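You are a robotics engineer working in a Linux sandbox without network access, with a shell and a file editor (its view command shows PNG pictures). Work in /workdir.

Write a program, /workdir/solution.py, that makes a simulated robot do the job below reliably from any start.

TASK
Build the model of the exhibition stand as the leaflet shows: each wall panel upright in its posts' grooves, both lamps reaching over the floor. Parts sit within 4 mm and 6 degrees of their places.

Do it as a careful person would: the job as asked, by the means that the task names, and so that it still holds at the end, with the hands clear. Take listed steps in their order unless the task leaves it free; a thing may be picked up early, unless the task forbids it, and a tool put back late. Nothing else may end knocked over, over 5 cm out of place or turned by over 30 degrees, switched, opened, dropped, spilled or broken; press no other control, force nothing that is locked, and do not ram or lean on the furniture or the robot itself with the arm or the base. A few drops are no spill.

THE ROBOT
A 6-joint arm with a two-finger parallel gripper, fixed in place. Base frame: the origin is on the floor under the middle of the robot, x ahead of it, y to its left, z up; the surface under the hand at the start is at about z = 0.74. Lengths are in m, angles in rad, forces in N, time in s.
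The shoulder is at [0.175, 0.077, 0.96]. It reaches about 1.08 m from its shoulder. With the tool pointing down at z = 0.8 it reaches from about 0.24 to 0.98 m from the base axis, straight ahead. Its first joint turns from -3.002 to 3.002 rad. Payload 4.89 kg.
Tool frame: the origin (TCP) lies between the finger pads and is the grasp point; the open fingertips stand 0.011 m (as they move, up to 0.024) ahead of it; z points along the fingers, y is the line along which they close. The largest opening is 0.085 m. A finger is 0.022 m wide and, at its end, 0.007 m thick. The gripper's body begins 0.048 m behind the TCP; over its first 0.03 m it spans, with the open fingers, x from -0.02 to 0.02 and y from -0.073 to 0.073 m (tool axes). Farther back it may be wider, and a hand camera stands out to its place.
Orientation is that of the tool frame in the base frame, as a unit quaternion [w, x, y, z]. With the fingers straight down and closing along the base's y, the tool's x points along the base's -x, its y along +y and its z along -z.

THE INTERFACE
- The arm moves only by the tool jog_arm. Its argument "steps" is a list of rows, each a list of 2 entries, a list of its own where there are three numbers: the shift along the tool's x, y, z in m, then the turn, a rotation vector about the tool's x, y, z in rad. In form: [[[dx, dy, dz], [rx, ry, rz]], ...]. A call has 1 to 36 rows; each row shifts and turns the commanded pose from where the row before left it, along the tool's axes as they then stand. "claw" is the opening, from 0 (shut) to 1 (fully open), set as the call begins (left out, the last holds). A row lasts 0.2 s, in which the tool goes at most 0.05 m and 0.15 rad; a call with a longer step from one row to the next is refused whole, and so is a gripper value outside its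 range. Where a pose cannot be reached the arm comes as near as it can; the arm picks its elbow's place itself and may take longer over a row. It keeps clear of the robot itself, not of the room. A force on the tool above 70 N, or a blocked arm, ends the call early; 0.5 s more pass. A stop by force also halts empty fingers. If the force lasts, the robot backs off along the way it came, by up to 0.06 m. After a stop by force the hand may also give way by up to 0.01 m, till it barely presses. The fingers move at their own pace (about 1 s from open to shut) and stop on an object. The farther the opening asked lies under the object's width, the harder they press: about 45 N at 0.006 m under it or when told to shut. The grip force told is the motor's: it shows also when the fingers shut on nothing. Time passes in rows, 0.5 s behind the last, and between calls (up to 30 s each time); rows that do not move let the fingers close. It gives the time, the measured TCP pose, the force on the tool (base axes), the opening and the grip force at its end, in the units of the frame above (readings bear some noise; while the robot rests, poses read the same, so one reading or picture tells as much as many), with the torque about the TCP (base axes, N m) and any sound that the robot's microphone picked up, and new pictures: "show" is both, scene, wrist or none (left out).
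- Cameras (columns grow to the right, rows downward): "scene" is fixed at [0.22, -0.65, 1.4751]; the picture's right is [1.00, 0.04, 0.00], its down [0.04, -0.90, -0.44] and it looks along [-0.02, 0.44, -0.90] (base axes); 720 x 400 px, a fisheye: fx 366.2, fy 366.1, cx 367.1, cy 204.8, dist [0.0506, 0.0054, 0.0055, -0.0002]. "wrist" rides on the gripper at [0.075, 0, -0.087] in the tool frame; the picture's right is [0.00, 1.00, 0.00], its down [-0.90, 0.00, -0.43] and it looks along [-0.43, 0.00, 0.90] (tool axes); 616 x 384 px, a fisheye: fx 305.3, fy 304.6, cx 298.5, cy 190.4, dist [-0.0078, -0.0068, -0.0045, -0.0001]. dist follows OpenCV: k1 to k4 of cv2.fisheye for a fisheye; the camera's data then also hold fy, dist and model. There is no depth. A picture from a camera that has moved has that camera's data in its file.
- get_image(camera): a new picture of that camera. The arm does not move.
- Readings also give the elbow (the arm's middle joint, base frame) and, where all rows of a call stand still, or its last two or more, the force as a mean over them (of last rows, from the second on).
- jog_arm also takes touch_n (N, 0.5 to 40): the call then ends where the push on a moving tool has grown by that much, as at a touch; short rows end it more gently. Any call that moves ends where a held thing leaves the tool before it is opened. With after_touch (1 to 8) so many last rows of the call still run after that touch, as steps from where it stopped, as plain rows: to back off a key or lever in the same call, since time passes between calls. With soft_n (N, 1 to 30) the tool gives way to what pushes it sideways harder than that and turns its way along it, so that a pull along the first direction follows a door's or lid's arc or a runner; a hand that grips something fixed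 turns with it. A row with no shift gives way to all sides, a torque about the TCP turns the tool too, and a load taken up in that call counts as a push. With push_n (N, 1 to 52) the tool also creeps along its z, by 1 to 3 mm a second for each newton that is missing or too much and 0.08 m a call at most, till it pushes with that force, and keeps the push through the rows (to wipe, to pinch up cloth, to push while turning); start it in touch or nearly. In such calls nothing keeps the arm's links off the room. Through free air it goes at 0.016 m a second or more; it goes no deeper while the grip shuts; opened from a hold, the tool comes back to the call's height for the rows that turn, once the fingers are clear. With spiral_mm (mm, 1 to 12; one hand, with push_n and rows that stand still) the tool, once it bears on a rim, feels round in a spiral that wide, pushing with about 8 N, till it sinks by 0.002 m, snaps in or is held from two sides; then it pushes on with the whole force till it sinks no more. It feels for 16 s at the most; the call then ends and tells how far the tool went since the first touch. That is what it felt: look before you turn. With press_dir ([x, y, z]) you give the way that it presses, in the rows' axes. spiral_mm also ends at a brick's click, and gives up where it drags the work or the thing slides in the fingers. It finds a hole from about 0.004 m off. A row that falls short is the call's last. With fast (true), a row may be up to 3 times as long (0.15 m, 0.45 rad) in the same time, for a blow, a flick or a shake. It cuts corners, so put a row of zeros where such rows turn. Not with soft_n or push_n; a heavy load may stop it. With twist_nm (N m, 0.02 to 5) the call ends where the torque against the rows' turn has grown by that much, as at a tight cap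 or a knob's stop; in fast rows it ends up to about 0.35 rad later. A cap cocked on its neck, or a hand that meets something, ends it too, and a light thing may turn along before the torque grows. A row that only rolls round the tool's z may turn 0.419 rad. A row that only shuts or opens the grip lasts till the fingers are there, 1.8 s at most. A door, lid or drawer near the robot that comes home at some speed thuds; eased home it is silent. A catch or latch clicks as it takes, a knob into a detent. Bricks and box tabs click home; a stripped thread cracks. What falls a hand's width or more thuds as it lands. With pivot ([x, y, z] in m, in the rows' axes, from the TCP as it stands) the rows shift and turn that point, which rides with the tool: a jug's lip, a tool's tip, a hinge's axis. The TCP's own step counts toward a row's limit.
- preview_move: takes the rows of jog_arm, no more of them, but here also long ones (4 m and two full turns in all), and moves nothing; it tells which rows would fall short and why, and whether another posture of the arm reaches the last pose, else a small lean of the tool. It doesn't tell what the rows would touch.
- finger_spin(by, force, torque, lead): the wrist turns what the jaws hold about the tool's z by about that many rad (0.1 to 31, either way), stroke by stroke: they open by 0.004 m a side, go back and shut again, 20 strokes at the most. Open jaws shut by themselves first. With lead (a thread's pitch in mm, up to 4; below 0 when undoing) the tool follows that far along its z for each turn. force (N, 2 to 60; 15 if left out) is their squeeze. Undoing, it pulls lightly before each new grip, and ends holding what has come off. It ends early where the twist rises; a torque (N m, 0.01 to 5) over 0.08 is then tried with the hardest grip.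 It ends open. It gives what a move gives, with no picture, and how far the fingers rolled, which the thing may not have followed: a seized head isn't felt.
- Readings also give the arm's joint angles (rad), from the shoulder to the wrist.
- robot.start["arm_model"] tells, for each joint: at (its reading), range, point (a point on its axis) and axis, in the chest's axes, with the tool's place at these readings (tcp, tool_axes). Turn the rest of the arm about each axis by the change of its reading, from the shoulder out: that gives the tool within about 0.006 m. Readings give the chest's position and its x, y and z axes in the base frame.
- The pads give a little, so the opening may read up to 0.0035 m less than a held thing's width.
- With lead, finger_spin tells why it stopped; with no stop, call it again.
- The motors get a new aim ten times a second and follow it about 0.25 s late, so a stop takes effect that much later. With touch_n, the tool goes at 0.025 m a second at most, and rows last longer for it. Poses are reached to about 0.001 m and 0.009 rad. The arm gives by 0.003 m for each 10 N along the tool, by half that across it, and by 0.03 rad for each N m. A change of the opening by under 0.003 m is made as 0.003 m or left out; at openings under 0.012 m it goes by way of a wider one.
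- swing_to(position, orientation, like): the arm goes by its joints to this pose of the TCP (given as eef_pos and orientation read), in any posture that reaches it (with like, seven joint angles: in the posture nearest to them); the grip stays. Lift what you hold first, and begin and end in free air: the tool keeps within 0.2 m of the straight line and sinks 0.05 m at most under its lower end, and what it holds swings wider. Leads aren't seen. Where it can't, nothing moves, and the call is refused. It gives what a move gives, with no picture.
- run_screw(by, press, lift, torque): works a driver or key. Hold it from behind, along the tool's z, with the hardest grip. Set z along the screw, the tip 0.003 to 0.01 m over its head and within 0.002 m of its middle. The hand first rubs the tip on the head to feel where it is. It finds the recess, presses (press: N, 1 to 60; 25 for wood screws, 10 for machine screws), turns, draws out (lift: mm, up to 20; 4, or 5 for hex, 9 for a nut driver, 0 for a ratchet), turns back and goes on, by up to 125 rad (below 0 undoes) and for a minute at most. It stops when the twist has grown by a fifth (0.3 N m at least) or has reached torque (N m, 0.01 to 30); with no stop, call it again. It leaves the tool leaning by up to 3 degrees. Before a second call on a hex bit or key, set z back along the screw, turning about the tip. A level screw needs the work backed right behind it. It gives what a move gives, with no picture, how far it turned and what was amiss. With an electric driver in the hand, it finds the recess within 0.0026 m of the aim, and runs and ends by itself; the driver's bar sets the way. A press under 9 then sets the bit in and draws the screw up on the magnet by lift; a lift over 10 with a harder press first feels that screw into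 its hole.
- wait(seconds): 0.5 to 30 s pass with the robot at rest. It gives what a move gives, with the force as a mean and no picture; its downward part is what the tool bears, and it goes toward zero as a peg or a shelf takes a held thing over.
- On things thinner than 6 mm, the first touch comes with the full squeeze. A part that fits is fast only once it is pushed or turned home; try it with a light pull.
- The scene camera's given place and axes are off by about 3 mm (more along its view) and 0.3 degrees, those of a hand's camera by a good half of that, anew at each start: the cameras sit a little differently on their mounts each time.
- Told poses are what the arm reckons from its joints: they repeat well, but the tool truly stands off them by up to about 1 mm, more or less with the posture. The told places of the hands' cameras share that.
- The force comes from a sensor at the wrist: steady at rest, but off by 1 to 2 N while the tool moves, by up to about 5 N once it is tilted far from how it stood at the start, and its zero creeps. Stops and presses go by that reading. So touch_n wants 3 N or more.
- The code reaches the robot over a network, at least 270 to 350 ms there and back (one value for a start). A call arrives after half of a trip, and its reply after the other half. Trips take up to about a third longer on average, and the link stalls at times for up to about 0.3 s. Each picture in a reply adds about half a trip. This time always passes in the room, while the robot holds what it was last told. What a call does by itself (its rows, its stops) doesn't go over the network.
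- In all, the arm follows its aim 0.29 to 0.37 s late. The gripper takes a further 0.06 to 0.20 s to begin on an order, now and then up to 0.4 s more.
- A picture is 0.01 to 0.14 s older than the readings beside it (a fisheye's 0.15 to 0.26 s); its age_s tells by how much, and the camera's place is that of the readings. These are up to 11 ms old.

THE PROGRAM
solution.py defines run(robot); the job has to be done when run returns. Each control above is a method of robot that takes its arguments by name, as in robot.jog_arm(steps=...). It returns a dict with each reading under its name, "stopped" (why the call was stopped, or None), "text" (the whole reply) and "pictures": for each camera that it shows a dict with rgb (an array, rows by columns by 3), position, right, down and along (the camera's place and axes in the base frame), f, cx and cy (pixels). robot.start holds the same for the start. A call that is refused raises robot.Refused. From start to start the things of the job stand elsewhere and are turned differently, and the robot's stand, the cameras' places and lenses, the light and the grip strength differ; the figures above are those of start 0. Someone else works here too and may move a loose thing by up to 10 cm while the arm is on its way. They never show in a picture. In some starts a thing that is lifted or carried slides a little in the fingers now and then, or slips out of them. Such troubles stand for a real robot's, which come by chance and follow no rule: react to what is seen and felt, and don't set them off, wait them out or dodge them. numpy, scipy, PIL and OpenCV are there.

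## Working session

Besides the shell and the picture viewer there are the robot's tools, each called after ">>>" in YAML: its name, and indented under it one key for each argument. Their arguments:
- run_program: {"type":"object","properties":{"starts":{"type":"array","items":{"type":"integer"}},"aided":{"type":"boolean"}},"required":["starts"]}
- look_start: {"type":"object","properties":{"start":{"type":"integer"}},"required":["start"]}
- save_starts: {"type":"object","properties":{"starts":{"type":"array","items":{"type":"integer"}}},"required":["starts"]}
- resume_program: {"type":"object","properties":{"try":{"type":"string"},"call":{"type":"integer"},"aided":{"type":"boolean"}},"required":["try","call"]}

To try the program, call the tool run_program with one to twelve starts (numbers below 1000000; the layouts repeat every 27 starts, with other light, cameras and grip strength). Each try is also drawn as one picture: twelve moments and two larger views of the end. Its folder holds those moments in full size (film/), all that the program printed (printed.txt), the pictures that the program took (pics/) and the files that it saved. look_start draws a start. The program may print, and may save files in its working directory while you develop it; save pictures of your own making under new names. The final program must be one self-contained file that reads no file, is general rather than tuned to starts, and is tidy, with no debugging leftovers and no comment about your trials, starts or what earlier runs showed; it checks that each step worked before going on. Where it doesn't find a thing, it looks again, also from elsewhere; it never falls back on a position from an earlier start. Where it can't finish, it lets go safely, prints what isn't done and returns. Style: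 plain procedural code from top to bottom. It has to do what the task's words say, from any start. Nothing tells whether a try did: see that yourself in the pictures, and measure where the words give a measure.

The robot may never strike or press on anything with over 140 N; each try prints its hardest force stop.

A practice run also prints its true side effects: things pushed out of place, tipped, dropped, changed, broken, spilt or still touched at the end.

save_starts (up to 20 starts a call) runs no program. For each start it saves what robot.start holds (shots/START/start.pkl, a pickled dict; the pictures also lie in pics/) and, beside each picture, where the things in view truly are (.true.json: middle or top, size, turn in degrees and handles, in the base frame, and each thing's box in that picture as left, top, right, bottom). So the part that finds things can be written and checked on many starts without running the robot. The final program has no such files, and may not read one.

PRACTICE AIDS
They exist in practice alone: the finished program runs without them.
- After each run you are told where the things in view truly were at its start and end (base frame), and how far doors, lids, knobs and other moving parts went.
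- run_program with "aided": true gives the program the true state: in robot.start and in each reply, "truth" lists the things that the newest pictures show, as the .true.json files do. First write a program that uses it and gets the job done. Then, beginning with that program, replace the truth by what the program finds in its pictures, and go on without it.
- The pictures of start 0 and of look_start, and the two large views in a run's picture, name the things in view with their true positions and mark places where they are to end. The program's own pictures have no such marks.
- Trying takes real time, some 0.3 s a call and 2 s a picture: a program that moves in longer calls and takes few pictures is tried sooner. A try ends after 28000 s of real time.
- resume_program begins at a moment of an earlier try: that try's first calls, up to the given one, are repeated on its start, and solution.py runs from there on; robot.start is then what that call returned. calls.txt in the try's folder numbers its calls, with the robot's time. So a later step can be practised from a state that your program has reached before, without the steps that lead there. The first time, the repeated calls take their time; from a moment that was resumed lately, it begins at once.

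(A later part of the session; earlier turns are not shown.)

```bash
cd /workdir/dev; cat src/40_fit.py src/45_search.py src/47_calibrate.py
```

```text
# ---------------------------------------------------------------- fitting shapes to edges

def slopes(view):
    """The picture's colour gradients along its columns and rows."""
    if "slopes" not in view:
        smooth = cv2.GaussianBlur(view["rgb"].astype(np.float32), (0, 0), 0.7)
        view["slopes"] = [cv2.Sobel(smooth, -1, dx, 1 - dx, scale=1 / 8) for dx in (1, 0)]
    return view["slopes"]


def in_picture(view, pixels, border=6):
    size = np.array(view["rgb"].shape[1::-1])
    off_axis = np.linalg.norm((pixels - view["centre"]) / view["focal"], axis=-1)
    return ((pixels > border) & (pixels < size - 1 - border)).all(-1) & (off_axis < 0.98)


def first_hits(view, directions, others):
    """Distances along rays from the camera to the fingers or to other things, given as (solids, pose)."""
    nearest = np.full(len(directions), np.inf)
    for solids, T in [(finger_solids(view["opening"]), view["tool"]), *others]:
        eye = carry(inverse(T), view["eye"][:3, 3])
        nearest = np.minimum(nearest, distances_to(solids, eye, directions @ T[:3, :3]))
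    return nearest


def visible_edges(view, form, T, others):
    """The rows of the shape's edges that this view should show."""
    edges = form["edges"]
    sight = carry(inverse(T), view["eye"][:3, 3]) - edges[:, 0]
    facing = np.einsum("nk,njk->nj", unit(sight), edges[:, 2:]) > 0
    rounded = (edges[:, 2] * edges[:, 3]).sum(1) > 0.8
    across = np.abs((unit(sight) * edges[:, 1]).sum(1)) < 0.985
    edges = edges[np.where(rounded, facing[:, 0] ^ facing[:, 1], facing.any(1)) & across]
    edges = edges[in_picture(view, project(view, carry(T, edges[:, 0])))]
    sight = carry(T, edges[:, 0]) - view["eye"][:3, 3]
    hits = first_hits(view, unit(sight), [(form["solids"], T), *others])
    return edges[hits > np.linalg.norm(sight, axis=1)]


def edge_offsets(view, edges, T, reach):
    """For edge points: their places, how many pixels a shift moves them across the edge,
    how many pixels off the picture's edge lies, and how strong that is."""
    points, tangents = carry(T, edges[:, 0]), edges[:, 1] @ T[:3, :3].T
    outward = unit(np.cross(points - view["eye"][:3, 3], tangents))
    pixels, ahead, aside = project(view, np.array([points, points + 1e-5 * tangents, points + 1e-5 * outward]))
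    normals = unit(ahead - pixels)[:, ::-1] * (1, -1)
    leverage = outward * (((aside - pixels) * normals).sum(1) / 1e-5)[:, None]
    steps = np.arange(-reach - 0.5, reach + 0.6, 0.5)
    probes = pixels[:, None] + steps[:, None] * normals[:, None]
    slope = sum(sample(image, probes, cv2.INTER_CUBIC) * normals[:, None, k, None]
                for k, image in enumerate(slopes(view)))
    strength = np.linalg.norm(slope, axis=2)
    before, here, after = strength[:, :-2], strength[:, 1:-1], strength[:, 2:]
    merit = np.where((here >= before) & (here > after), np.sqrt(here), 0) * np.exp(-(steps[1:-1] / reach) ** 2)
    best = np.arange(len(edges)), merit.argmax(1)
    bend = np.minimum(before[best] - 2 * here[best] + after[best], -1e-6)
    offsets = steps[1:-1][best[1]] + np.clip(0.25 * (before[best] - after[best]) / bend, -0.25, 0.25)
    return points, leverage, offsets, np.where(merit[best] > 0, here[best], 0)


def twist_rows(points, leverage, frame):
    """How the offsets change with a small shift and turn in this frame."""
    return np.c_[leverage @ frame[:3, :3], np.cross(points - frame[:3, 3], leverage) @ frame[:3, :3]]


def twisted(frame, twist):
    return frame @ pose(twist[:3]) @ turn(twist[3:]) @ inverse(frame)


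def robust_step(rows, offsets, strength, spread, so_far, reach):
    """A least squares step that heeds the prior spread and disregards stray edges."""
    trust = np.clip((strength - 2) / 6, 0, 1) / 0.6 ** 2
    step = np.zeros(len(spread))
    for scale in np.geomspace(reach / 2, max(reach / 6, 0.35), 6):
        weights = trust / (1 + ((offsets - rows @ step) / scale) ** 2) ** 1.5
        normal = rows.T @ (rows * weights[:, None]) + np.diag(spread ** -2.0)
        step = np.linalg.solve(normal, rows.T @ (weights * offsets) - so_far / spread ** 2)
    return step, np.linalg.inv(normal)


def fit(views, form, T, spread, others=(), frame=None, reaches=(4, 2.5, 1.5)):
    """Moves a shape onto its edges in the views.  The spread tells how far it may shift (mm) and turn
    (degrees) in the frame.  Gives the pose, the share of its edges that agree, and their number."""
    frame = pose(T[:3, 3]) if frame is None else frame
    spread = np.multiply(spread, [MM] * 3 + [DEG] * 3) + 1e-6
    twist, first = np.zeros(6), T
    for reach in reaches:
        found = [edge_offsets(view, visible_edges(view, form, T, others), T, reach) for view in views]
        points, leverage, offsets, strength = map(np.concatenate, zip(*found))
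        rows = twist_rows(points, leverage, moved(frame, frame[:3, :3] @ twist[:3]))
        step, _ = robust_step(rows, offsets, strength, spread, twist, reach)
        twist += step
        T = twisted(frame, twist) @ first
    agree = (np.abs(offsets - rows @ step) < 0.7) & (strength > 4)
    return T, agree.sum() / (len(agree) + 5), agree.sum()


# ---------------------------------------------------------------- searching by colour

# How each material looks from above, and how much darker it is on a side.
PALETTE = {"slate": (115, 123, 130), "board": (152, 129, 95), "black": (82, 84, 83), "metal": (232, 232, 225),
           "white": (240, 241, 238), "cork": (200, 170, 129), "yellow": (225, 192, 66), "green": (76, 130, 121),
           "teal": (82, 157, 151), "jade": (78, 146, 138), "orange": (215, 130, 68), "purple": (125, 98, 165),
           "paper": (165, 165, 155), "hole": (52, 46, 38)}
SHADE = np.array([0.6, 0.565, 0.49])
BENCH = (193, 179, 144)
GOOD = 0.5


def tones(rgb):
    """Brightness and two hues, as logarithms."""
    red, green, blue = np.moveaxis(np.log(np.asarray(rgb, np.float32) + 15), -1, 0)
    return np.stack([(red + green + blue) / 3, red - green, blue - green], axis=-1)


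def bench_gain(rgb):
    """The gains that give the bench, which is the largest bright area, its usual colour."""
    pixels = rgb.reshape(-1, 3).astype(float)
    low, high = np.percentile(pixels.sum(1), (75, 95))
    return BENCH / np.median(pixels[(pixels.sum(1) >= low) & (pixels.sum(1) <= high)] + 1e-6, axis=0)


def likeness(view, colour, from_above):
    """A picture of how well each pixel matches a material, from 0 to 1."""
    if "tones" not in view:
        view["tones"] = tones(cv2.GaussianBlur(view["rgb"], (0, 0), 0.6) * view["gain"])
    wanted = tones(np.minimum(np.multiply(PALETTE[colour], 1 if from_above else SHADE), 255 * view["gain"]))
    leeway = 0.04 + 0.2 * np.abs(wanted - tones(BENCH))
    leeway[0] = 0.2 if from_above else 0.33
    return np.exp(-0.5 * (((view["tones"] - wanted) / leeway) ** 2).sum(-1)).astype(np.float32)


def colour_match(views, form, T, others):
    """How well the visible faces have their colours, each material counting alike.  Metal mirrors on its sides."""
    faces, colours = form["faces"][:400], form["colours"][:400]
    points, normals = carry(T, faces[:, 0]), faces[:, 1] @ T[:3, :3].T
    kinds = np.char.add(colours.astype(str), np.where(normals[:, 2] > 0.4, " top", " side"))
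    scores = {kind: [] for kind in kinds}
    for view in views:
        sight, pixels = points - view["eye"][:3, 3], project(view, points)
        shown = in_picture(view, pixels) & ((unit(sight) * normals).sum(1) < -0.25)
        shown &= first_hits(view, unit(sight), [(form["solids"], T), *others]) > np.linalg.norm(sight, axis=1)
        patch = {"rgb": sample(view["rgb"], pixels)[None], "gain": view["gain"]}
        patch["tones"] = tones(patch["rgb"] * view["gain"])
        for kind in set(kinds[shown]) - {"metal side"}:
            match = likeness(patch, kind.split()[0], kind.endswith("top"))[0]
            scores[kind] += match[shown & (kinds == kind)].tolist()
    weights = np.sqrt([len(values) for values in scores.values()])
    return weights @ [np.mean(values or 0) for values in scores.values()] / (weights.sum() + 1)


def depth_map(view, others):
    """Distances to the fingers and to known things, for every second pixel."""
    rows, columns = view["rgb"].shape[:2]
    pixels = np.stack(np.meshgrid(np.arange(0, columns, 2), np.arange(0, rows, 2)), axis=-1)
    depth = first_hits(view, rays(view, pixels).reshape(-1, 3), others).reshape(pixels.shape[:2])
    depth[~in_picture(view, pixels)] = 0
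    return cv2.erode(np.minimum(depth, 9).astype(np.float32), np.ones((2, 2)))


def colour_layer(views, depths, grid, colour):
    """How well the views agree that a material lies face up at each point of a grid."""
    total, count = 0, 0.6
    for view, depth in zip(views, depths):
        pixels = project(view, grid)
        distance = np.linalg.norm(grid - view["eye"][:3, 3], axis=-1)
        weight = (sample(depth, pixels / 2, cv2.INTER_NEAREST) > distance - 4 * MM) * np.minimum(0.45 / distance, 1.5)
        total, count = total + weight * sample(likeness(view, colour, True), pixels), count + weight
    return (total / count).astype(np.float32)


def square_grid(centre, cell, cells):
    ticks = np.arange(-cells, cells + 1) * cell
    return np.stack(np.meshgrid(centre[0] + ticks, centre[1] + ticks, centre[2]), axis=-1)[:, :, 0]


def stencils(form, rest, cell, cells):
    """The shape from straight above: for each material and height, a filter that answers to its outline."""
    eye = carry(inverse(rest), Z * 100)
    directions = unit(carry(inverse(rest), square_grid((0, 0, 0), cell / 2, 2 * cells).reshape(-1, 3)) - eye)
    heights = np.array([100 - distances_to([body], eye, directions, 0) for body in form["solids"]])
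    colours = np.array([body["colour"] or "" for body in form["solids"]])[heights.argmax(0)]
    heights = heights.max(0)
    levels = np.round((heights.max() - heights) / max(heights.max() / 6, 4 * MM))
    covered = (heights > -1) & (colours != "")
    for colour, level in sorted(set(zip(colours[covered], levels[covered]))):
        mask = covered & (colours == colour) & (levels == level)
        whole, part = (cv2.pyrDown(m.reshape(4 * cells + 1, -1).astype(np.float32))
                       for m in (covered & (colours == colour) & (np.abs(levels - level) < 1.5), mask))
        outline = (whole - 0.85 * cv2.GaussianBlur(whole, (0, 0), 2.5)) * np.clip(
            cv2.GaussianBlur(part, (0, 0), 2.5) / (cv2.GaussianBlur(whole, (0, 0), 2.5) + 1e-4), 0, 1)
        yield colour, heights[mask].mean(), outline / (outline[outline > 0].sum() + 1) ** 0.6


def likely_poses(views, depths, form, rest, centre, radius, count):
    """Places and turns, within a square round the centre, where the shape's upper faces match the views."""
    corners = carry(rest, form["corners"])
    cell = np.clip(np.ptp(corners, axis=0)[:2].min() / 9, 2.5 * MM, 6 * MM)
    reach = np.linalg.norm(corners[:, :2], axis=1).max()
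    rim, inner = int(reach / cell) + 6, int(radius / cell)
    layers = [(colour_layer(views, depths, square_grid(centre + Z * height, cell, inner + rim), colour), stencil)
              for colour, height, stencil in stencils(form, rest, cell, rim)]
    best, best_yaw = np.full((2, 2 * inner + 1, 2 * inner + 1), -9, np.float32)
    for yaw in np.linspace(0, 360, int(3 * reach / cell) + 8, endpoint=False):
        spin = cv2.getRotationMatrix2D((rim, rim), -yaw, 1)
        score = sum(cv2.matchTemplate(layer, cv2.warpAffine(stencil, spin, stencil.shape), cv2.TM_CCORR)
                    for layer, stencil in layers)
        best_yaw[score > best] = yaw * DEG
        best = np.maximum(best, score)
    rows, columns = np.nonzero((best == cv2.dilate(best, np.ones((7, 7)))) & (best > 0.25 * best.max()))
    order = np.argsort(-best[rows, columns])[:count]
    return [flat_pose(centre[0] + (x - inner) * cell, centre[1] + (y - inner) * cell, centre[2], best_yaw[y, x]) @ rest
            for y, x in zip(rows[order], columns[order])]


def judge(views, form, T, spread, others, reaches=(4, 2.5, 1.5)):
    """Fits a shape and rates the outcome by its edges and colours."""
    T, agreement, _ = fit(views, form, T, spread, others, None, reaches)
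    return agreement * np.sqrt(colour_match(views, form, T, others)), T


def best_of(rated):
    return max(rated, key=lambda pair: pair[0], default=(0, None))


def search(views, form, rest, centre, radius, others, quarters):
    """The rating and the pose of the best match for a shape that rests on the level of the centre.
    Guesses are tried in their quarter turns till one is good; a weak best is fitted again from all round it."""
    def best_turned(T, shift=(0, 0, 0)):
        middle = carry(T, form["corners"].mean(0))
        return best_of(judge(views, form, moved(turned_about(middle, Z * k * np.pi / 2) @ T, shift),
                             (8, 8, 1, 0.1, 0.1, 20), others, (6, 4, 2.5, 1.5)) for k in quarters)

    depths = [depth_map(view, others) for view in views]
    guesses = [T for T in likely_poses(views, depths, form, rest, centre, radius, 40)
               if not any(inside(solids, carry(inverse(U) @ T, [form["corners"].mean(0)])) for solids, U in others)]
    guesses[2:] = sorted(guesses[2:], key=lambda T: -colour_match(views, form, T, others))
    best = best_of(map(best_turned, guesses[:2]))
    for guess in guesses[2:2 + 24 // len(quarters)]:
        if best[0] < GOOD:
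            best = best_of([best, best_turned(guess)])
    step = np.clip(np.linalg.norm(form["high"] - form["low"]) / 25, 3 * MM, 10 * MM)
    for way in (X, -X, Y, -Y, X + Y, -X - Y, X - Y, Y - X):
        if 0 < best[0] < GOOD:
            best = best_of([best, best_turned(best[1], step * way)])
    return best


# ---------------------------------------------------------------- the camera's true place on the hand

def calibrate(views, floor):
    """Fits the floor, the camera's mount and a small error of each tool pose to views of the floor.
    Sets the views' eyes right, and gives the floor's pose and the mount's correction."""
    spread = np.r_[[10 * MM] * 2, 2 * MM, [0.001] * 2, 0.05, [2.5 * MM] * 2, 4 * MM, [0.006] * 3,
                   np.tile([0.6 * MM] * 3 + [0.0008] * 3, len(views))]
    twists = np.zeros((2 + len(views), 6))
    first, eyes = floor, [view["eye"] for view in views]
    for reach in (8, 5, 3, 2, 1.5, 1.5):
        found = []
        for k, view in enumerate(views):
            edges = visible_edges(view, SHAPES["floor"], floor, [])
            points, leverage, offsets, strength = edge_offsets(view, edges, floor, reach)
            rows = np.zeros((len(edges), *twists.shape))
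            rows[:, 0] = twist_rows(points, leverage, pose(floor[:3, 3]))
            rows[:, 1] = -twist_rows(points, leverage, view["eye"])
            rows[:, 2 + k] = -twist_rows(points, leverage, view["tool"])
            found.append((rows.reshape(-1, twists.size), offsets, strength))
        step, _ = robust_step(*map(np.concatenate, zip(*found)), spread, twists.ravel(), reach)
        twists += step.reshape(-1, 6)
        floor = twisted(pose(first[:3, 3]), twists[0]) @ first
        correction = twisted(np.eye(4), twists[1])
        for view, eye, twist in zip(views, eyes, twists[2:]):
            view["eye"] = twisted(view["tool"], twist) @ eye @ correction
    return floor, correction
```

```bash
cd /workdir/dev; cat src/50_arm.py src/60_moves.py src/65_world.py src/70_routes.py
```

```text
# ---------------------------------------------------------------- the arm's geometry

FULL_OPENING = 0.085


def arm_sizes(start):
    model = start["arm_model"]
    points = np.array(model["point"])[[0, 1, 3, 4, 5, 6]]
    across = np.array(model["axis"][1])
    flat = points - np.outer((points - points[0]) @ across, across)
    return {"foot": points[0] + np.round(start["chest position"], 3),
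            "upper": np.linalg.norm(flat[2] - flat[1]), "fore": np.linalg.norm(flat[3] - flat[2]),
            "side": (points[4] - points[0]) @ across, "wrist": np.linalg.norm(flat[5] - flat[4] + (
                np.array(model["tool_axes"][2]) * ((flat[4] - flat[5]) @ model["tool_axes"][2]))),
            "hand": (np.array(model["tcp"]) - points[4]) @ model["tool_axes"][2],
            "range": np.array(model["range"])[[0, 1, 3, 4, 5, 6]]}


def turns(axis, angles):
    return Rotation.from_rotvec(np.outer(angles, axis)).as_matrix()


def joints_for(arm, tools):
    """Joint angles (elbow up) for tool poses, and how much reach is left; below 0 there is none."""
    tools = np.reshape(tools, (-1, 4, 4))
    wrist = tools[:, :3, 3] - arm["hand"] * tools[:, :3, 2] - arm["foot"]
    radius = np.maximum(np.hypot(wrist[:, 0], wrist[:, 1]), arm["side"] + MM)
    swing = np.arctan2(wrist[:, 1], wrist[:, 0]) - np.arcsin(arm["side"] / radius)
    axes = turns(Z, -swing) @ tools[:, :3, :3]
    lean = np.arcsin(np.clip(-axes[:, 1, 2], -1, 1))
    pitch = np.arctan2(-axes[:, 0, 2], -axes[:, 2, 2])
    rest = turns(X, lean) @ turns(Y, -pitch) @ axes
    roll = np.arctan2(rest[:, 1, 0], -rest[:, 0, 0])
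    out = np.sqrt(radius ** 2 - arm["side"] ** 2) - arm["wrist"] * np.cos(pitch)
    up = wrist[:, 2] + arm["wrist"] * np.sin(pitch)
    span, upper, fore = np.hypot(out, up), arm["upper"], arm["fore"]
    elbow = np.arccos(np.clip((span ** 2 - upper ** 2 - fore ** 2) / (2 * upper * fore), -1, 1))
    shoulder = np.arctan2(out, up) - np.arctan2(fore * np.sin(elbow), upper + fore * np.cos(elbow))
    joints = np.c_[swing, shoulder, elbow, shoulder + elbow - pitch, lean + np.pi / 2, roll]
    inside = ((joints > arm["range"][:, 0] + 0.1) & (joints < arm["range"][:, 1] - 0.1)).all(1)
    usable = inside & (np.abs(lean) < 68 * DEG) & (elbow < 2.6)
    return joints, np.where(usable, upper + fore - span - 3 * MM, -1.0)


def arm_frames(arm, joints):
    """Poses of the upper arm, the forearm, the wrist and the tool at these joint angles."""
    joints = np.reshape(joints, (-1, 6))
    frames = np.tile(np.eye(4), (4, len(joints), 1, 1))
    plane = turns(Z, joints[:, 0])
    pitches = np.cumsum(joints[:, 1:4] * (1, 1, -1), axis=1)
    for k in range(3):
        frames[k, :, :3, :3] = plane @ turns(Y, pitches[:, k])
    frames[3, :, :3, :3] = (frames[2, :, :3, :3] @ turns(X, np.pi / 2 - joints[:, 4])
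                            @ np.diag([-1.0, 1.0, -1.0]) @ turns(Z, joints[:, 5]))
    frames[0, :, :3, 3] = arm["foot"]
    frames[1, :, :3, 3] = frames[0, :, :3, 3] + arm["upper"] * frames[0, :, :3, 2]
    frames[2, :, :3, 3] = frames[1, :, :3, 3] + arm["fore"] * frames[1, :, :3, 2]
    frames[3, :, :3, 3] = (frames[2, :, :3, 3] + frames[2, :, :3, :3] @ (arm["wrist"], arm["side"], 0)
                           + arm["hand"] * frames[3, :, :3, 2])
    return frames


def bounds(low, high, T=np.eye(4)):
    """A box as its middle's pose and its half sizes."""
    low, high = np.asarray(low, float), np.asarray(high, float)
    return T @ pose((low + high) / 2), (high - low) / 2


def fingertip_ahead(opening):
    """The fingers swing forward as they shut."""
    link = 0.05715
    return 0.011 + 0.93 * (np.sqrt(link ** 2 - (opening / 2 - 0.0049) ** 2) - 0.043)


def finger_limits(opening):
    """Boxes round the pads, the fingers and their links, in the tool frame."""
    half, tip = opening / 2, fingertip_ahead(opening)
    limits = []
    for side in (-1, 1):
        for x, inner, outer, back, front in ((0.011, 0, 0.008, 0.040, 0), (0.0115, 0.002, 0.016, 0.050, 0.013),
                                             (0.0195, 0.003, 0.034, 0.075, 0.036)):
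            ys = sorted((side * (half + inner), side * (half + outer)))
            limits.append(((-x, ys[0], tip - back), (x, ys[1], tip - front)))
    return limits


@functools.lru_cache(maxsize=None)
def finger_solids(opening):
    """What of the hand hides things from its camera."""
    limits = finger_limits(opening) + [((-0.02, -0.075, -0.1), (0.02, 0.075, -0.056))]
    return [box(*np.transpose([low, high]) / MM + (-0.5, 0.5)) for low, high in limits]


def body_boxes(opening):
    """The gripper's body, the camera, the housing opposite to it and the knuckles, in the tool frame."""
    return [bounds((-0.040, -0.045, -0.300), (0.040, 0.045, -0.075)),
            bounds((0.035, -0.023, -0.130), (0.100, 0.023, -0.078)),
            bounds((-0.058, -0.022, -0.120), (-0.035, 0.022, -0.081)),
            bounds((-0.020, -0.066 - opening / 10, -0.100), (0.020, 0.066 + opening / 10, -0.048))]


def hand_boxes(opening):
    return body_boxes(opening) + [bounds(low, high) for low, high in finger_limits(opening)]


LINK_BOXES = [(0, bounds((-0.055, 0.075, -0.06), (0.055, 0.20, 0.485))),
              (1, bounds((-0.045, -0.04, -0.06), (0.045, 0.055, 0.392))),
              (2, bounds((-0.04, -0.06, -0.04), (0.04, 0.175, 0.04))),
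              (2, bounds((-0.06, 0.094, -0.04), (0.14, 0.174, 0.04)))]


def gaps(frames, halves, obstacles):
    """For each of many boxes, a lower bound of its distance from the obstacles, up to 0.05 m."""
    nearest = np.full(len(frames), 0.05)
    others = np.array([T for T, _ in obstacles])
    other_halves = np.array([half for _, half in obstacles])
    local = np.einsum("mji,nmj->nmi", others[:, :3, :3], frames[:, None, :3, 3] - others[None, :, :3, 3])
    rough = np.linalg.norm(np.maximum(np.abs(local) - other_halves, 0), axis=2)
    n, m = np.nonzero(rough - np.linalg.norm(halves, axis=1)[:, None] < 0.05)
    A, B = frames[n, :3, :3].transpose(0, 2, 1), others[m, :3, :3].transpose(0, 2, 1)
    crossed = np.cross(A[:, :, None], B[:, None, :]).reshape(-1, 9, 3)
    lengths = np.linalg.norm(crossed, axis=2, keepdims=True)
    axes = np.concatenate([A, B, np.where(lengths > 1e-3, crossed / (lengths + 1e-12), A[:, :1])], axis=1)
    spread = (np.abs(axes @ A.transpose(0, 2, 1)) @ halves[n, :, None]
              + np.abs(axes @ B.transpose(0, 2, 1)) @ other_halves[m, :, None])
    offset = np.abs(axes @ (frames[n, :3, 3] - others[m, :3, 3])[:, :, None])
    np.minimum.at(nearest, n, (offset - spread).max(axis=(1, 2)))
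    return nearest


def clearance(arm, joints, tool_boxes, obstacles):
    """The room left between the obstacles and the arm with its tool's boxes, at each set of joint angles."""
    frames = arm_frames(arm, joints)
    boxes = LINK_BOXES + [(3, b) for b in tool_boxes]
    placed = np.concatenate([frames[link] @ T for link, (T, _) in boxes])
    halves = np.repeat([half for _, (_, half) in boxes], frames.shape[1], axis=0)
    return gaps(placed, halves, obstacles).reshape(len(boxes), -1).min(0)


def upright_tool(place, heading, tilt=0.0):
    """Fingers down, with the camera looking along the heading; a tilt turns the fingers that way too."""
    return flat_pose(*place, heading) @ turn(Y * (np.pi - tilt))


# ---------------------------------------------------------------- moving

class Trouble(Exception):
    """A step that did not work out."""


def take_reply(job, reply):
    job.reply = reply
    w, x, y, z = reply["orientation"]
    job.tool = pose(reply["eef_pos"], Rotation.from_quat([x, y, z, w]).as_matrix())
    job.width = reply["grip_width"]


def jog(job, poses, **options):
    """Runs through the poses, one row each, and keeps track of where the arm is aimed."""
    for first in range(0, len(poses), 36):
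        stations = [job.aim] + list(poses[first:first + 36])
        steps = [inverse(A) @ B for A, B in zip(stations, stations[1:])]
        rows = [[step[:3, 3].round(7).tolist(), turn_vector(step).round(7).tolist()] for step in steps]
        now = {key: value for key, value in options.items() if key != "show" or first + 36 >= len(poses)}
        take_reply(job, job.robot.jog_arm(steps=rows, **now))
        job.aim = stations[-1]
        distance, angle = apart(job.tool, job.aim)
        if job.reply["stopped"] or distance > 8 * MM or angle > 0.06:
            fine = [between(A, B, share) for A, B in zip(stations, stations[1:]) for share in np.linspace(0, 1, 26)]
            job.aim = min(fine, key=lambda T: np.dot(apart(T, job.tool), (1, 0.05)))
            return False
    return True


def settle_aim(job):
    """In free air the arm stands within a millimetre and half a degree of its aim."""
    shift = job.tool[:3, 3] - job.aim[:3, 3]
    twist = turn_vector(job.tool @ inverse(job.aim))
    job.aim = pose(job.aim[:3, 3] + shift - np.clip(shift, -0.9 * MM, 0.9 * MM),
                   turn(twist - np.clip(twist, -0.007, 0.007))[:3, :3] @ job.aim[:3, :3])


def line(A, B, step=0.04):
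    distance, angle = apart(A, B)
    count = int(max(distance / step, angle / (3.3 * step))) + 1
    return [between(A, B, (k + 1) / count) for k in range(count)]


def arc(arm, A, B, step=0.04):
    """Poses from A to B, evenly in the joints."""
    ends = joints_for(arm, [A, B])[0]
    count = 1
    while True:
        poses = arm_frames(arm, np.linspace(*ends, count + 1))[3]
        sizes = np.array([apart(P, Q) for P, Q in zip(poses, poses[1:])]) / (step, 3.3 * step)
        if sizes.max() <= 1.1:
            return list(poses[1:-1]) + [B]
        count = int(count * sizes.max()) + 1


def glide(job, poses, **options):
    """A move through free air, which has to arrive."""
    arrived = jog(job, poses, **options)
    settle_aim(job)
    if not arrived:
        raise Trouble("the arm did not arrive: " + (job.reply["stopped"] or "it fell short"))


def snap(job, poses=(), **options):
    """Takes a picture with the wrist camera, after a move if one is given."""
    last = poses[-1] if len(poses) else job.aim
    glide(job, list(poses) + [last] * 4, show="wrist", **options)
    picture = job.reply["pictures"]["wrist"]
    return {"rgb": picture["rgb"], "tool": job.tool, "eye": job.tool @ job.mount, "opening": job.width,
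            "focal": np.array([picture["f"], picture["fy"]]), "centre": np.array([picture["cx"], picture["cy"]]),
            "lens": np.r_[picture["dist"][::-1], 1.0], "gain": job.gain}


def polar(job, radius, bearing, z):
    return np.r_[job.arm["foot"][:2] + radius * np.array([np.cos(bearing), np.sin(bearing)]), z]


def bearing_of(job, point):
    """The distance and the direction of a point from the arm's first axis."""
    x, y = point[:2] - job.arm["foot"][:2]
    return np.hypot(x, y), np.arctan2(y, x)


def begin(robot):
    job = SimpleNamespace(robot=robot, arm=arm_sizes(robot.start), gain=np.ones(3), level=0.74, things=[],
                          held=None, chance=np.random.default_rng(0))
    take_reply(job, robot.start)
    job.tool[:3, :3] = Rotation.from_matrix(np.transpose(robot.start["arm_model"]["tool_axes"])).as_matrix()
    job.aim = job.tool
    job.mount = inverse(job.tool) @ camera_pose(robot.start["pictures"]["wrist"])
    return job


# ---------------------------------------------------------------- what stands where

@dataclass(eq=False)
class Thing:
    kind: str
    pose: np.ndarray
    seat: np.ndarray = None


def outline_boxes(kind, T):
    """Boxes round a thing of this kind and pose."""
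    form = SHAPES[kind]
    if kind == "leaflet":
        slope = form["high"] - form["low"]
        slanted = T @ turn(X * np.arctan2(slope[2], slope[1]))
        return [bounds((-0.215, 0, -0.05), (0.215, np.hypot(*slope[1:]) + 0.01, 0.006), slanted)]
    if kind in ("lamp", "beam"):
        return [bounds(body["corners"].min(0), body["corners"].max(0), T) for body in form["solids"]]
    return [bounds(form["low"], form["high"], T)]


def scenery(job, *without):
    """The things that can hide something from the camera."""
    return [(SHAPES[thing.kind]["solids"], job.tool @ job.hold if thing is job.held else thing.pose)
            for thing in job.things if thing not in without]


def obstacles_but(job, *without):
    bench = bounds((-3, -3, job.level - 0.5), (3, 3, job.level))
    return [bench] + [b for thing in job.things if thing not in without for b in outline_boxes(thing.kind, thing.pose)]


def laden_boxes(opening, kind=None, hold=None):
    return hand_boxes(opening) + (outline_boxes(kind, hold) if kind else [])


def settle_parts(job):
    """What is built on the floor goes with it."""
    for thing in job.things:
        if thing.seat is not None:
            thing.pose = job.floor.pose @ thing.seat


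def set_floor(job, T):
    job.floor.pose = flat_pose(T[0, 3], T[1, 3], job.level, yaw_of(T))
    settle_parts(job)


# ---------------------------------------------------------------- ways through the room

def room(job, poses, boxes, obstacles):
    """The clearance at each of the tool's poses; below 0 also where it is out of reach."""
    joints, reach = joints_for(job.arm, poses)
    return np.where(reach > 0, clearance(job.arm, joints, boxes, obstacles), -1.0)


def joint_span(first, second):
    """About how far the hand goes between two sets of joint angles."""
    return np.linalg.norm((second - first) * (0.8, 0.8, 0.5, 0.35, 0.35, 0.15), axis=-1)


def lifts(job, T, boxes, obstacles):
    """Poses straight above T to which the way is free."""
    column = [moved(T, Z * height) for height in np.arange(0, 0.255, 0.01)]
    free = room(job, column, boxes, obstacles)
    top = max(np.logical_and.accumulate(free >= min(free[0] - MM, 4 * MM)).sum() - 1, 0)
    return [column[k] for k in (0, 4, 8, 13, 19) if k < top] + [column[top]]


def clear_test(job, ends, boxes, obstacles, margin):
    """A test for joint moves: they keep the margin, or gain it on leaving an end that has less."""
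    at_ends = clearance(job.arm, ends, boxes, obstacles)

    def is_clear(first, second):
        joints = np.linspace(first, second, int(joint_span(first, second) / 0.01) + 2)
        wanted = np.min([free - MM + 0.08 * joint_span(end, joints) for end, free in zip(ends, at_ends)], axis=0)
        return (clearance(job.arm, joints, boxes, obstacles) >= np.clip(wanted, 2.5 * MM, margin)).all()

    return is_clear


def detour(job, ends, is_clear):
    """Grows trees of clear joint moves from both ends till they meet; gives the corners between, or None."""
    chance = np.random.default_rng(0)
    trees = [[[ends[0]]], [[ends[1]]]]
    for k in range(300):
        grown, other = trees[k % 2], trees[1 - k % 2]
        wish = ends[0] + np.clip(chance.uniform(-0.5, 1.5), 0, 1) * (ends[1] - ends[0])
        wish = wish + chance.normal((0, -0.25, 0.15, 0, 0, 0), (0.15, 0.2, 0.3, 0.35, 0.2, 0.4))
        path = min(grown, key=lambda path: joint_span(path[-1], wish))
        new = path[-1] + (wish - path[-1]) * min(chance.uniform(0.04, 0.3) / joint_span(path[-1], wish), 1)
        joints, reach = joints_for(job.arm, arm_frames(job.arm, new)[3])
        if reach[0] > 0 and np.allclose(joints[0], new, atol=0.01) and is_clear(path[-1], new):
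            grown.append(path + [new])
            meeting = min(other, key=lambda path: joint_span(path[-1], new))
            if is_clear(new, meeting[-1]):
                corners = (path + [new] + meeting[::-1])[::1 - 2 * (k % 2)]
                for j in range(len(corners) - 2, 0, -1):
                    if is_clear(corners[j - 1], corners[j + 1]):
                        del corners[j]
                return list(arm_frames(job.arm, corners)[3][1:-1])
    return None


def route(job, A, B, boxes, obstacles):
    """The corners of a clear way: straight up from A, by the joints, and straight down to B.  Or None."""
    def cost(pair):
        lowest = [min((T @ frame)[2, 3] - np.abs((T @ frame)[2, :3]) @ half for frame, half in boxes) for T in pair]
        too_low = np.maximum(job.level + 0.19 - np.array(lowest), 0).sum()
        return pair[0][2, 3] + pair[1][2, 3] + too_low * min(30 * apart(A, B)[0], 4)

    if joints_for(job.arm, B)[1][0] <= 0:
        return None
    ups, downs = lifts(job, A, boxes, obstacles), lifts(job, B, boxes, obstacles)
    for up, down in sorted(itertools.product(ups, downs), key=cost):
        ends = joints_for(job.arm, [up, down])[0]
        if clear_test(job, ends, boxes, obstacles, 20 * MM)(*ends):
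            return [A, up, down, B]
    ends = joints_for(job.arm, [ups[-1], downs[-1]])[0]
    for margin in (20 * MM, 8 * MM):
        corners = detour(job, ends, clear_test(job, ends, boxes, obstacles, margin))
        if corners is not None:
            return [A, ups[-1], *corners, downs[-1], B]
    return None


def way_to(job, goal, opening=None):
    """The rows of a clear way from here to the goal, with a rest at each corner."""
    if job.held:
        boxes = laden_boxes(job.width, job.held.kind, job.hold)
    else:
        boxes = hand_boxes(job.width) + hand_boxes(opening or job.width)[3:]
    corners = route(job, job.aim, goal, boxes, obstacles_but(job, job.held))
    if corners is None:
        raise Trouble("there is no clear way")
    rows = []
    for k, (A, B) in enumerate(zip(corners, corners[1:])):
        if max(apart(A, B)) > 1e-6:
            upright = k in (0, len(corners) - 2)
            rows += (line(A, B, 0.03) if upright else arc(job.arm, A, B, 0.04 if len(corners) == 4 else 0.025))
            rows += [B] * 2
    return rows[:-2]


def robot_allows(job, poses):
    """Whether the robot's own body leaves room for the arm on the way through these poses."""
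    stations = [job.aim] + poses
    steps = [inverse(A) @ B for A, B in zip(stations, stations[1:])]
    rows = [[step[:3, 3].tolist(), turn_vector(step).tolist()] for step in steps]
    try:
        return "robot's body" not in job.robot.preview_move(steps=rows)["text"]
    except job.robot.Refused:
        return True
```

```bash
cd /workdir/dev; cat src/75_survey.py src/80_grasps.py
```

```text
# ---------------------------------------------------------------- looking round

PANELS = [kind for kind in PARTS if kind.endswith("panel")]
SURE = 0.55
LOOSE = ["beam", "counter", "tower", "table", "plinth", "lamp", "lamp"]


def look_from(job, goals, count=99):
    """Pictures from the first of these poses to which there is a way."""
    views = []
    for goal in goals:
        if len(views) < count:
            try:
                views.append(snap(job, way_to(job, goal, FULL_OPENING), **({} if job.held else {"claw": 1})))
            except Trouble:
                continue
    return views


def look_at(job, point, distance, count):
    """Pictures of a point from several sides."""
    goals = []
    for side, tilt in ((0, 0.1), (1.2, 0.1), (-1.2, 0.1), (0, 0.55), (0.6, 0.55), (-0.6, 0.55), (0, -0.3), (0, 0.9)):
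        T = upright_tool((0, 0, 0), bearing_of(job, point)[1] + side, tilt)
        T = moved(T, point - carry(T @ job.mount, Z * distance))
        if room(job, [T], hand_boxes(FULL_OPENING), obstacles_but(job))[0] > 20 * MM:
            goals.append(T)
    return look_from(job, goals, count)


def look_over_bench(job, turned=0.0):
    """Two rows of pictures across the bench, on both sides of the floor."""
    radius, bearing = bearing_of(job, job.floor.pose[:3, 3])
    far = np.clip(radius + 0.07, 0.62, 0.79)
    stations = [(radius - 0.17, bearing + side / radius, 1.15) for side in (-0.33, 0, 0.33)]
    stations += [(far, bearing + side / far, 1.09) for side in (0.44, 0.22, 0, -0.22, -0.44)]
    return look_from(job, [upright_tool(polar(job, r, b, z), b + turned) for r, b, z in stations])


def best_in(job, views, kind, centre, radius, rest=np.eye(4), without=()):
    """The rating and the pose of the best match for a kind of thing on the bench round a centre."""
    if not views:
        return 0, None
    quarters = {"lamp": (0, 1, 2, 3), "floor": (0, 2), "leaflet": (0, 2), "panel rack": (0, 1), "counter": (0, 1)}
    return search(views, SHAPES[kind], rest, np.r_[centre[:2], job.level], radius, scenery(job, *without),
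                  quarters.get(kind, (0,)))


def find_floor(job):
    """Looks ahead and to both sides till the floor shows."""
    bearing = bearing_of(job, job.tool[:3, 3])[1]
    glide(job, line(job.aim, moved(job.aim, Z * max(1.15 - job.aim[2, 3], 0))), claw=1)
    for side, radius in itertools.product((0, 0.7, -0.7, 1.4, -1.4, 2.1, -2.1), (0.5, 0.62)):
        for view in look_from(job, [upright_tool(polar(job, radius, bearing + side, 1.2), bearing + side, 0.1)]):
            view["gain"] = bench_gain(view["rgb"])
            rating, T = best_in(job, [view], "floor", carry(view["eye"], Z * 0.55), 0.6)
            if rating > 0.55:
                job.floor = Thing("floor", T)
                job.things.append(job.floor)
                return
    raise Trouble("the floor is not to be seen")


def calibration_views(job):
    """Close pictures of the floor with the hand turned and tilted in several ways."""
    middle = job.floor.pose[:3, 3] * (1, 1, 0) + Z * (job.level + 0.23)
    goals = []
    for side, tilt, back in ((0, 0, 0.05), (0, 0.45, 0.12), (1.57, 0, 0.04), (1.57, -0.5, -0.12),
                             (-1.57, 0, 0.04), (-1.57, -0.5, -0.12), (2.7, 0, 0.04)):
        heading = bearing_of(job, middle)[1] + side
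        goals.append(upright_tool(middle - back * turn(Z * heading)[:3, 0], heading, tilt))
    return look_from(job, goals)


def confirm(job, thing, views, *without):
    """Fits a thing where it is believed to be; gives the share of its edges that agree, and its pose.
    A panel leans to either side in its rack, so it is fitted from several leans."""
    form, others, T = SHAPES[thing.kind], scenery(job, thing, *without), thing.pose
    if thing.kind in PANELS and thing.seat is None:
        slot = flat_pose(*carry(T, Z * 0.012), yaw_of(T))
        found = [fit(views, form, slot @ turn(X * lean * DEG) @ pose(-Z * 0.012), (2, 1, 1, 1, 0.3, 1), others, slot,
                     (6, 3, 1.5)) for lean in range(-4, 5)]
        T, agreement, _ = max(found, key=lambda f: f[1] * np.sqrt(colour_match(views, form, f[0], others) + 0.02))
    else:
        T, agreement, _ = fit(views, form, T, (3, 3, 1, 0.7, 0.7, 6), others, T, (10, 6, 3, 1.5))
    return agreement, T


def note_posts(job, views):
    """Notes the posts' rack with the posts in its holes; gives how well they show."""
    rating, rack = best_in(job, views, "filled post rack", job.floor.pose[:3, 3], 0.65)
    if not rating:
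        return 0
    posts = [Thing("post", rack @ seat(x, y, 4)) for x, y in POST_RACK_HOLES]
    job.things += [Thing("post rack", rack), *posts]
    return np.mean([confirm(job, post, views)[0] for post in posts])


def note_panels(job, views):
    """Notes the panels' rack with the panels in the slots where their colours show; gives how well they show."""
    rating, rack = best_in(job, views, "panel rack", job.floor.pose[:3, 3], 0.65)
    if not rating:
        return 0
    panels = [Thing("white panel", rack @ seat(0, y, 4)) for y in PANEL_RACK_SLOTS]
    job.things += [Thing("panel rack", rack), *panels]
    match = {(panel, kind): colour_match(views, SHAPES[kind], panel.pose, scenery(job, panel))
             for panel in panels for kind in PANELS}
    order = max(itertools.permutations(PANELS), key=lambda kinds: sum(match[pair] for pair in zip(panels, kinds)))
    for panel, kind in zip(panels, order):
        panel.kind = kind
    agreements = []
    for panel in panels:
        agreement, panel.pose = confirm(job, panel, views)
        agreements.append(agreement)
    return np.mean(agreements)


def note(job, views, kind, least):
    """Adds a thing of this kind to what is known, if the views show one well enough."""
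    known = list(job.things)
    if kind.endswith("rack"):
        shown = (note_posts if kind == "post rack" else note_panels)(job, views) > least + 0.2
    else:
        rating, T = best_in(job, views, kind, job.floor.pose[:3, 3], 0.65)
        job.things.append(Thing(kind, T))
        shown = rating > least + 0.12 * (kind == "leaflet")
    if not shown:
        job.things = known
    return shown


def survey(job):
    """Finds the floor, sets the camera's mount right on it, and notes all else on the bench."""
    find_floor(job)
    views = look_over_bench(job)
    job.gain = np.median([bench_gain(view["rgb"]) for view in views], axis=0)
    for view in views:
        view["gain"] = job.gain
    rating, T = best_in(job, views, "floor", job.floor.pose[:3, 3], 0.15, without=[job.floor])
    if rating > 0.4:
        set_floor(job, T)
    floor, correction = calibrate(views + calibration_views(job), job.floor.pose)
    job.mount, job.level = job.mount @ correction, floor[2, 3]
    set_floor(job, floor)
    missing = ["leaflet", "post rack", "panel rack"] + LOOSE
    job.bench_views = views
    for turned, least in ((None, 0.33), (1.2, 0.29), (-1.2, 0.24)):
        if missing and turned:
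            views = job.bench_views + look_over_bench(job, turned)
        missing = [kind for kind in missing if not note(job, views, kind, least)]
    if missing:
        raise Trouble(f"the {missing[0]} is not to be seen")


def find_again(job, thing):
    """Looks for a thing from several sides: at its place, near that place, then all over the bench."""
    gone = [part for part in job.things if thing is job.floor and part.seat is not None]
    middle = carry(thing.pose, SHAPES[thing.kind]["corners"].mean(0))
    views = look_at(job, middle, 0.35, 3)
    agreement, T = confirm(job, thing, views, *gone) if views else (0, None)
    if agreement < SURE:
        thing.seat = None
        rating, T = best_in(job, views, thing.kind, middle, 0.15, without=[thing, *gone])
        if rating < 0.3:
            rating, T = best_in(job, look_over_bench(job), thing.kind, job.floor.pose[:3, 3], 0.65,
                                without=[thing, *gone])
        if rating < 0.3:
            raise Trouble(f"the {thing.kind} is not to be seen")
    thing.pose = T
    set_floor(job, job.floor.pose)


# ---------------------------------------------------------------- choosing a grasp

BACK_OFF = 0.05
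HOVER = 0.009
CAMERA_PLACE = (0.075, 0, -0.087)
TILTS = (0, 5, 10, 15, 20, 25, 30, 37, 45, 60, -5, -10, -15, -22, -30, -45)


@functools.lru_cache(maxsize=None)
def grasps_of(kind):
    """Ways to hold a part, as tool poses in the part's frame, the handiest first.
    Jaws that come askew turn a small part square as they shut."""
    how, found = PARTS[kind], []
    headings = max(how.turns, 4)
    for k, tilt, (rank, (x, z, bite)) in itertools.product(range(headings), TILTS, enumerate(how.grips)):
        if how.widths[k % 2] is None:
            continue
        width = how.widths[k % 2] * MM
        tool = upright_tool((x * MM, 0, z * MM), 2 * np.pi * k / headings, tilt * DEG)
        tool = tool @ pose(Z * (bite * MM - fingertip_ahead(width)))
        frames, halves = map(np.array, zip(*body_boxes(width)))
        if gaps(tool @ frames, halves, outline_boxes(kind, np.eye(4))).min() < 4 * MM:
            continue
        blind = abs(carry(tool, CAMERA_PLACE)[0]) < how.end
        penalty = (tilt / 25 if tilt >= 0 else 0.5 - tilt / 15) + 0.25 * rank + (width > 0.06) + 2.5 * blind
        found += [SimpleNamespace(tool=tool, taking=turn(Z * skew * DEG) @ tool, width=width, penalty=penalty + extra,
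                                  opening=min(width * (1 + abs(skew) / 80) + 2 * gap * MM, FULL_OPENING))
                  for gap, skew, extra in ((9, 0, 0), (4, 0, 0.8), (4, 20, 4), (4, -20, 4))
                  if skew == 0 or kind in ("tower", "plinth", "lamp")]
    return sorted(found, key=lambda grasp: grasp.penalty)


def strain(job, poses, boxes, obstacles):
    """Nothing where the poses leave room and reach to spare, and infinite where they leave none."""
    joints, reach = joints_for(job.arm, poses)
    gap = clearance(job.arm, joints, boxes, obstacles).min() if reach.min() > 0 else -1
    if gap < 1.5 * MM or np.ptp(joints[:, 5]) > 1:
        return np.inf
    return 3 * max(1 - gap / (7 * MM), 0) + 2 * max(1 - reach.min() / 0.04, 0)


def backed_off(tool, distance=BACK_OFF):
    return tool @ pose(-Z * distance)


def depth_in_rack(job, T):
    """How deep a part with this pose stands in a rack."""
    for rack in job.things:
        form = SHAPES[rack.kind]
        if rack.kind.endswith("rack") and inside(form["solids"], (inverse(rack.pose) @ T)[None, :3, 3]):
            return job.level + form["high"][2] - T[2, 3]
    return 0


def way_out(job, part):
    """The shift that takes a part out of its seat or rack, or off the bench."""
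    depth = depth_in_rack(job, part.pose) if part.seat is None else PARTS[part.kind].depth
    return part.pose[:3, 2] * (depth + 0.01) if part.pose[2, 2] > 0.98 else Z * 0.02


def hand_strain(job, grasp, tool, shift, obstacles):
    """The strain of coming to this tool pose with the hand open, and of leaving by the shift with it shut."""
    coming = [backed_off(tool, d) for d in np.linspace(0, BACK_OFF, 4)]
    leaving = [moved(tool, shift * share) for share in np.linspace(0, 1, 4)]
    first = strain(job, leaving, hand_boxes(grasp.width), obstacles)
    return first if first == np.inf else max(first, strain(job, coming, hand_boxes(grasp.opening), obstacles))


def ranked_plans(job, parts, goal, depth):
    """Plans to bring one of the parts to the goal, which lies so deep, from the easiest on."""
    kind, waiting = parts[0].kind, []
    count = PARTS[kind].turns
    spins = [turn(Z * 2 * np.pi * k / count) for k in range(count)]
    around = {part: (obstacles_but(job, part), way_out(job, part)) for part in parts}
    at_goal, strains = obstacles_but(job, *parts), {}
    for grasp in grasps_of(kind):
        while waiting and waiting[0].cost <= grasp.penalty + 0.3:
            yield waiting.pop(0)
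        for part, (obstacles, shift) in around.items():
            taking = hand_strain(job, grasp, part.pose @ grasp.taking, shift, obstacles)
            for spin in spins if taking < np.inf else []:
                tool = goal @ spin @ grasp.tool
                key = (tool.round(5) + 0.0).tobytes(), grasp.opening
                if key not in strains:
                    strains[key] = hand_strain(job, grasp, tool, Z * (depth + HOVER), at_goal)
                rolls = joints_for(job.arm, [part.pose @ grasp.taking, tool])[0][:, 5]
                cost = grasp.penalty + taking + strains[key] + 0.1 * np.abs(rolls).sum()
                if cost < np.inf:
                    waiting.append(SimpleNamespace(part=part, grasp=grasp, spin=spin, cost=cost))
        waiting.sort(key=lambda plan: plan.cost)
    yield from waiting


def choose_plan(job, parts, goal, depth):
    """The easiest plan for which there is a clear way, or None."""
    for plan in itertools.islice(ranked_plans(job, parts, goal, depth), 25):
        part, grasp = plan.part, plan.grasp
        take = part.pose @ grasp.taking
        over = moved(goal @ plan.spin @ grasp.tool, Z * (depth + HOVER))
        boxes = laden_boxes(grasp.width, part.kind, inverse(grasp.tool))
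        if (route(job, job.aim, backed_off(take), hand_boxes(grasp.opening), obstacles_but(job))
                and route(job, moved(take, way_out(job, part)), over, boxes, obstacles_but(job, part))
                and robot_allows(job, arc(job.arm, job.aim, backed_off(take), 0.15) + [take])):
            return plan
    return None
```

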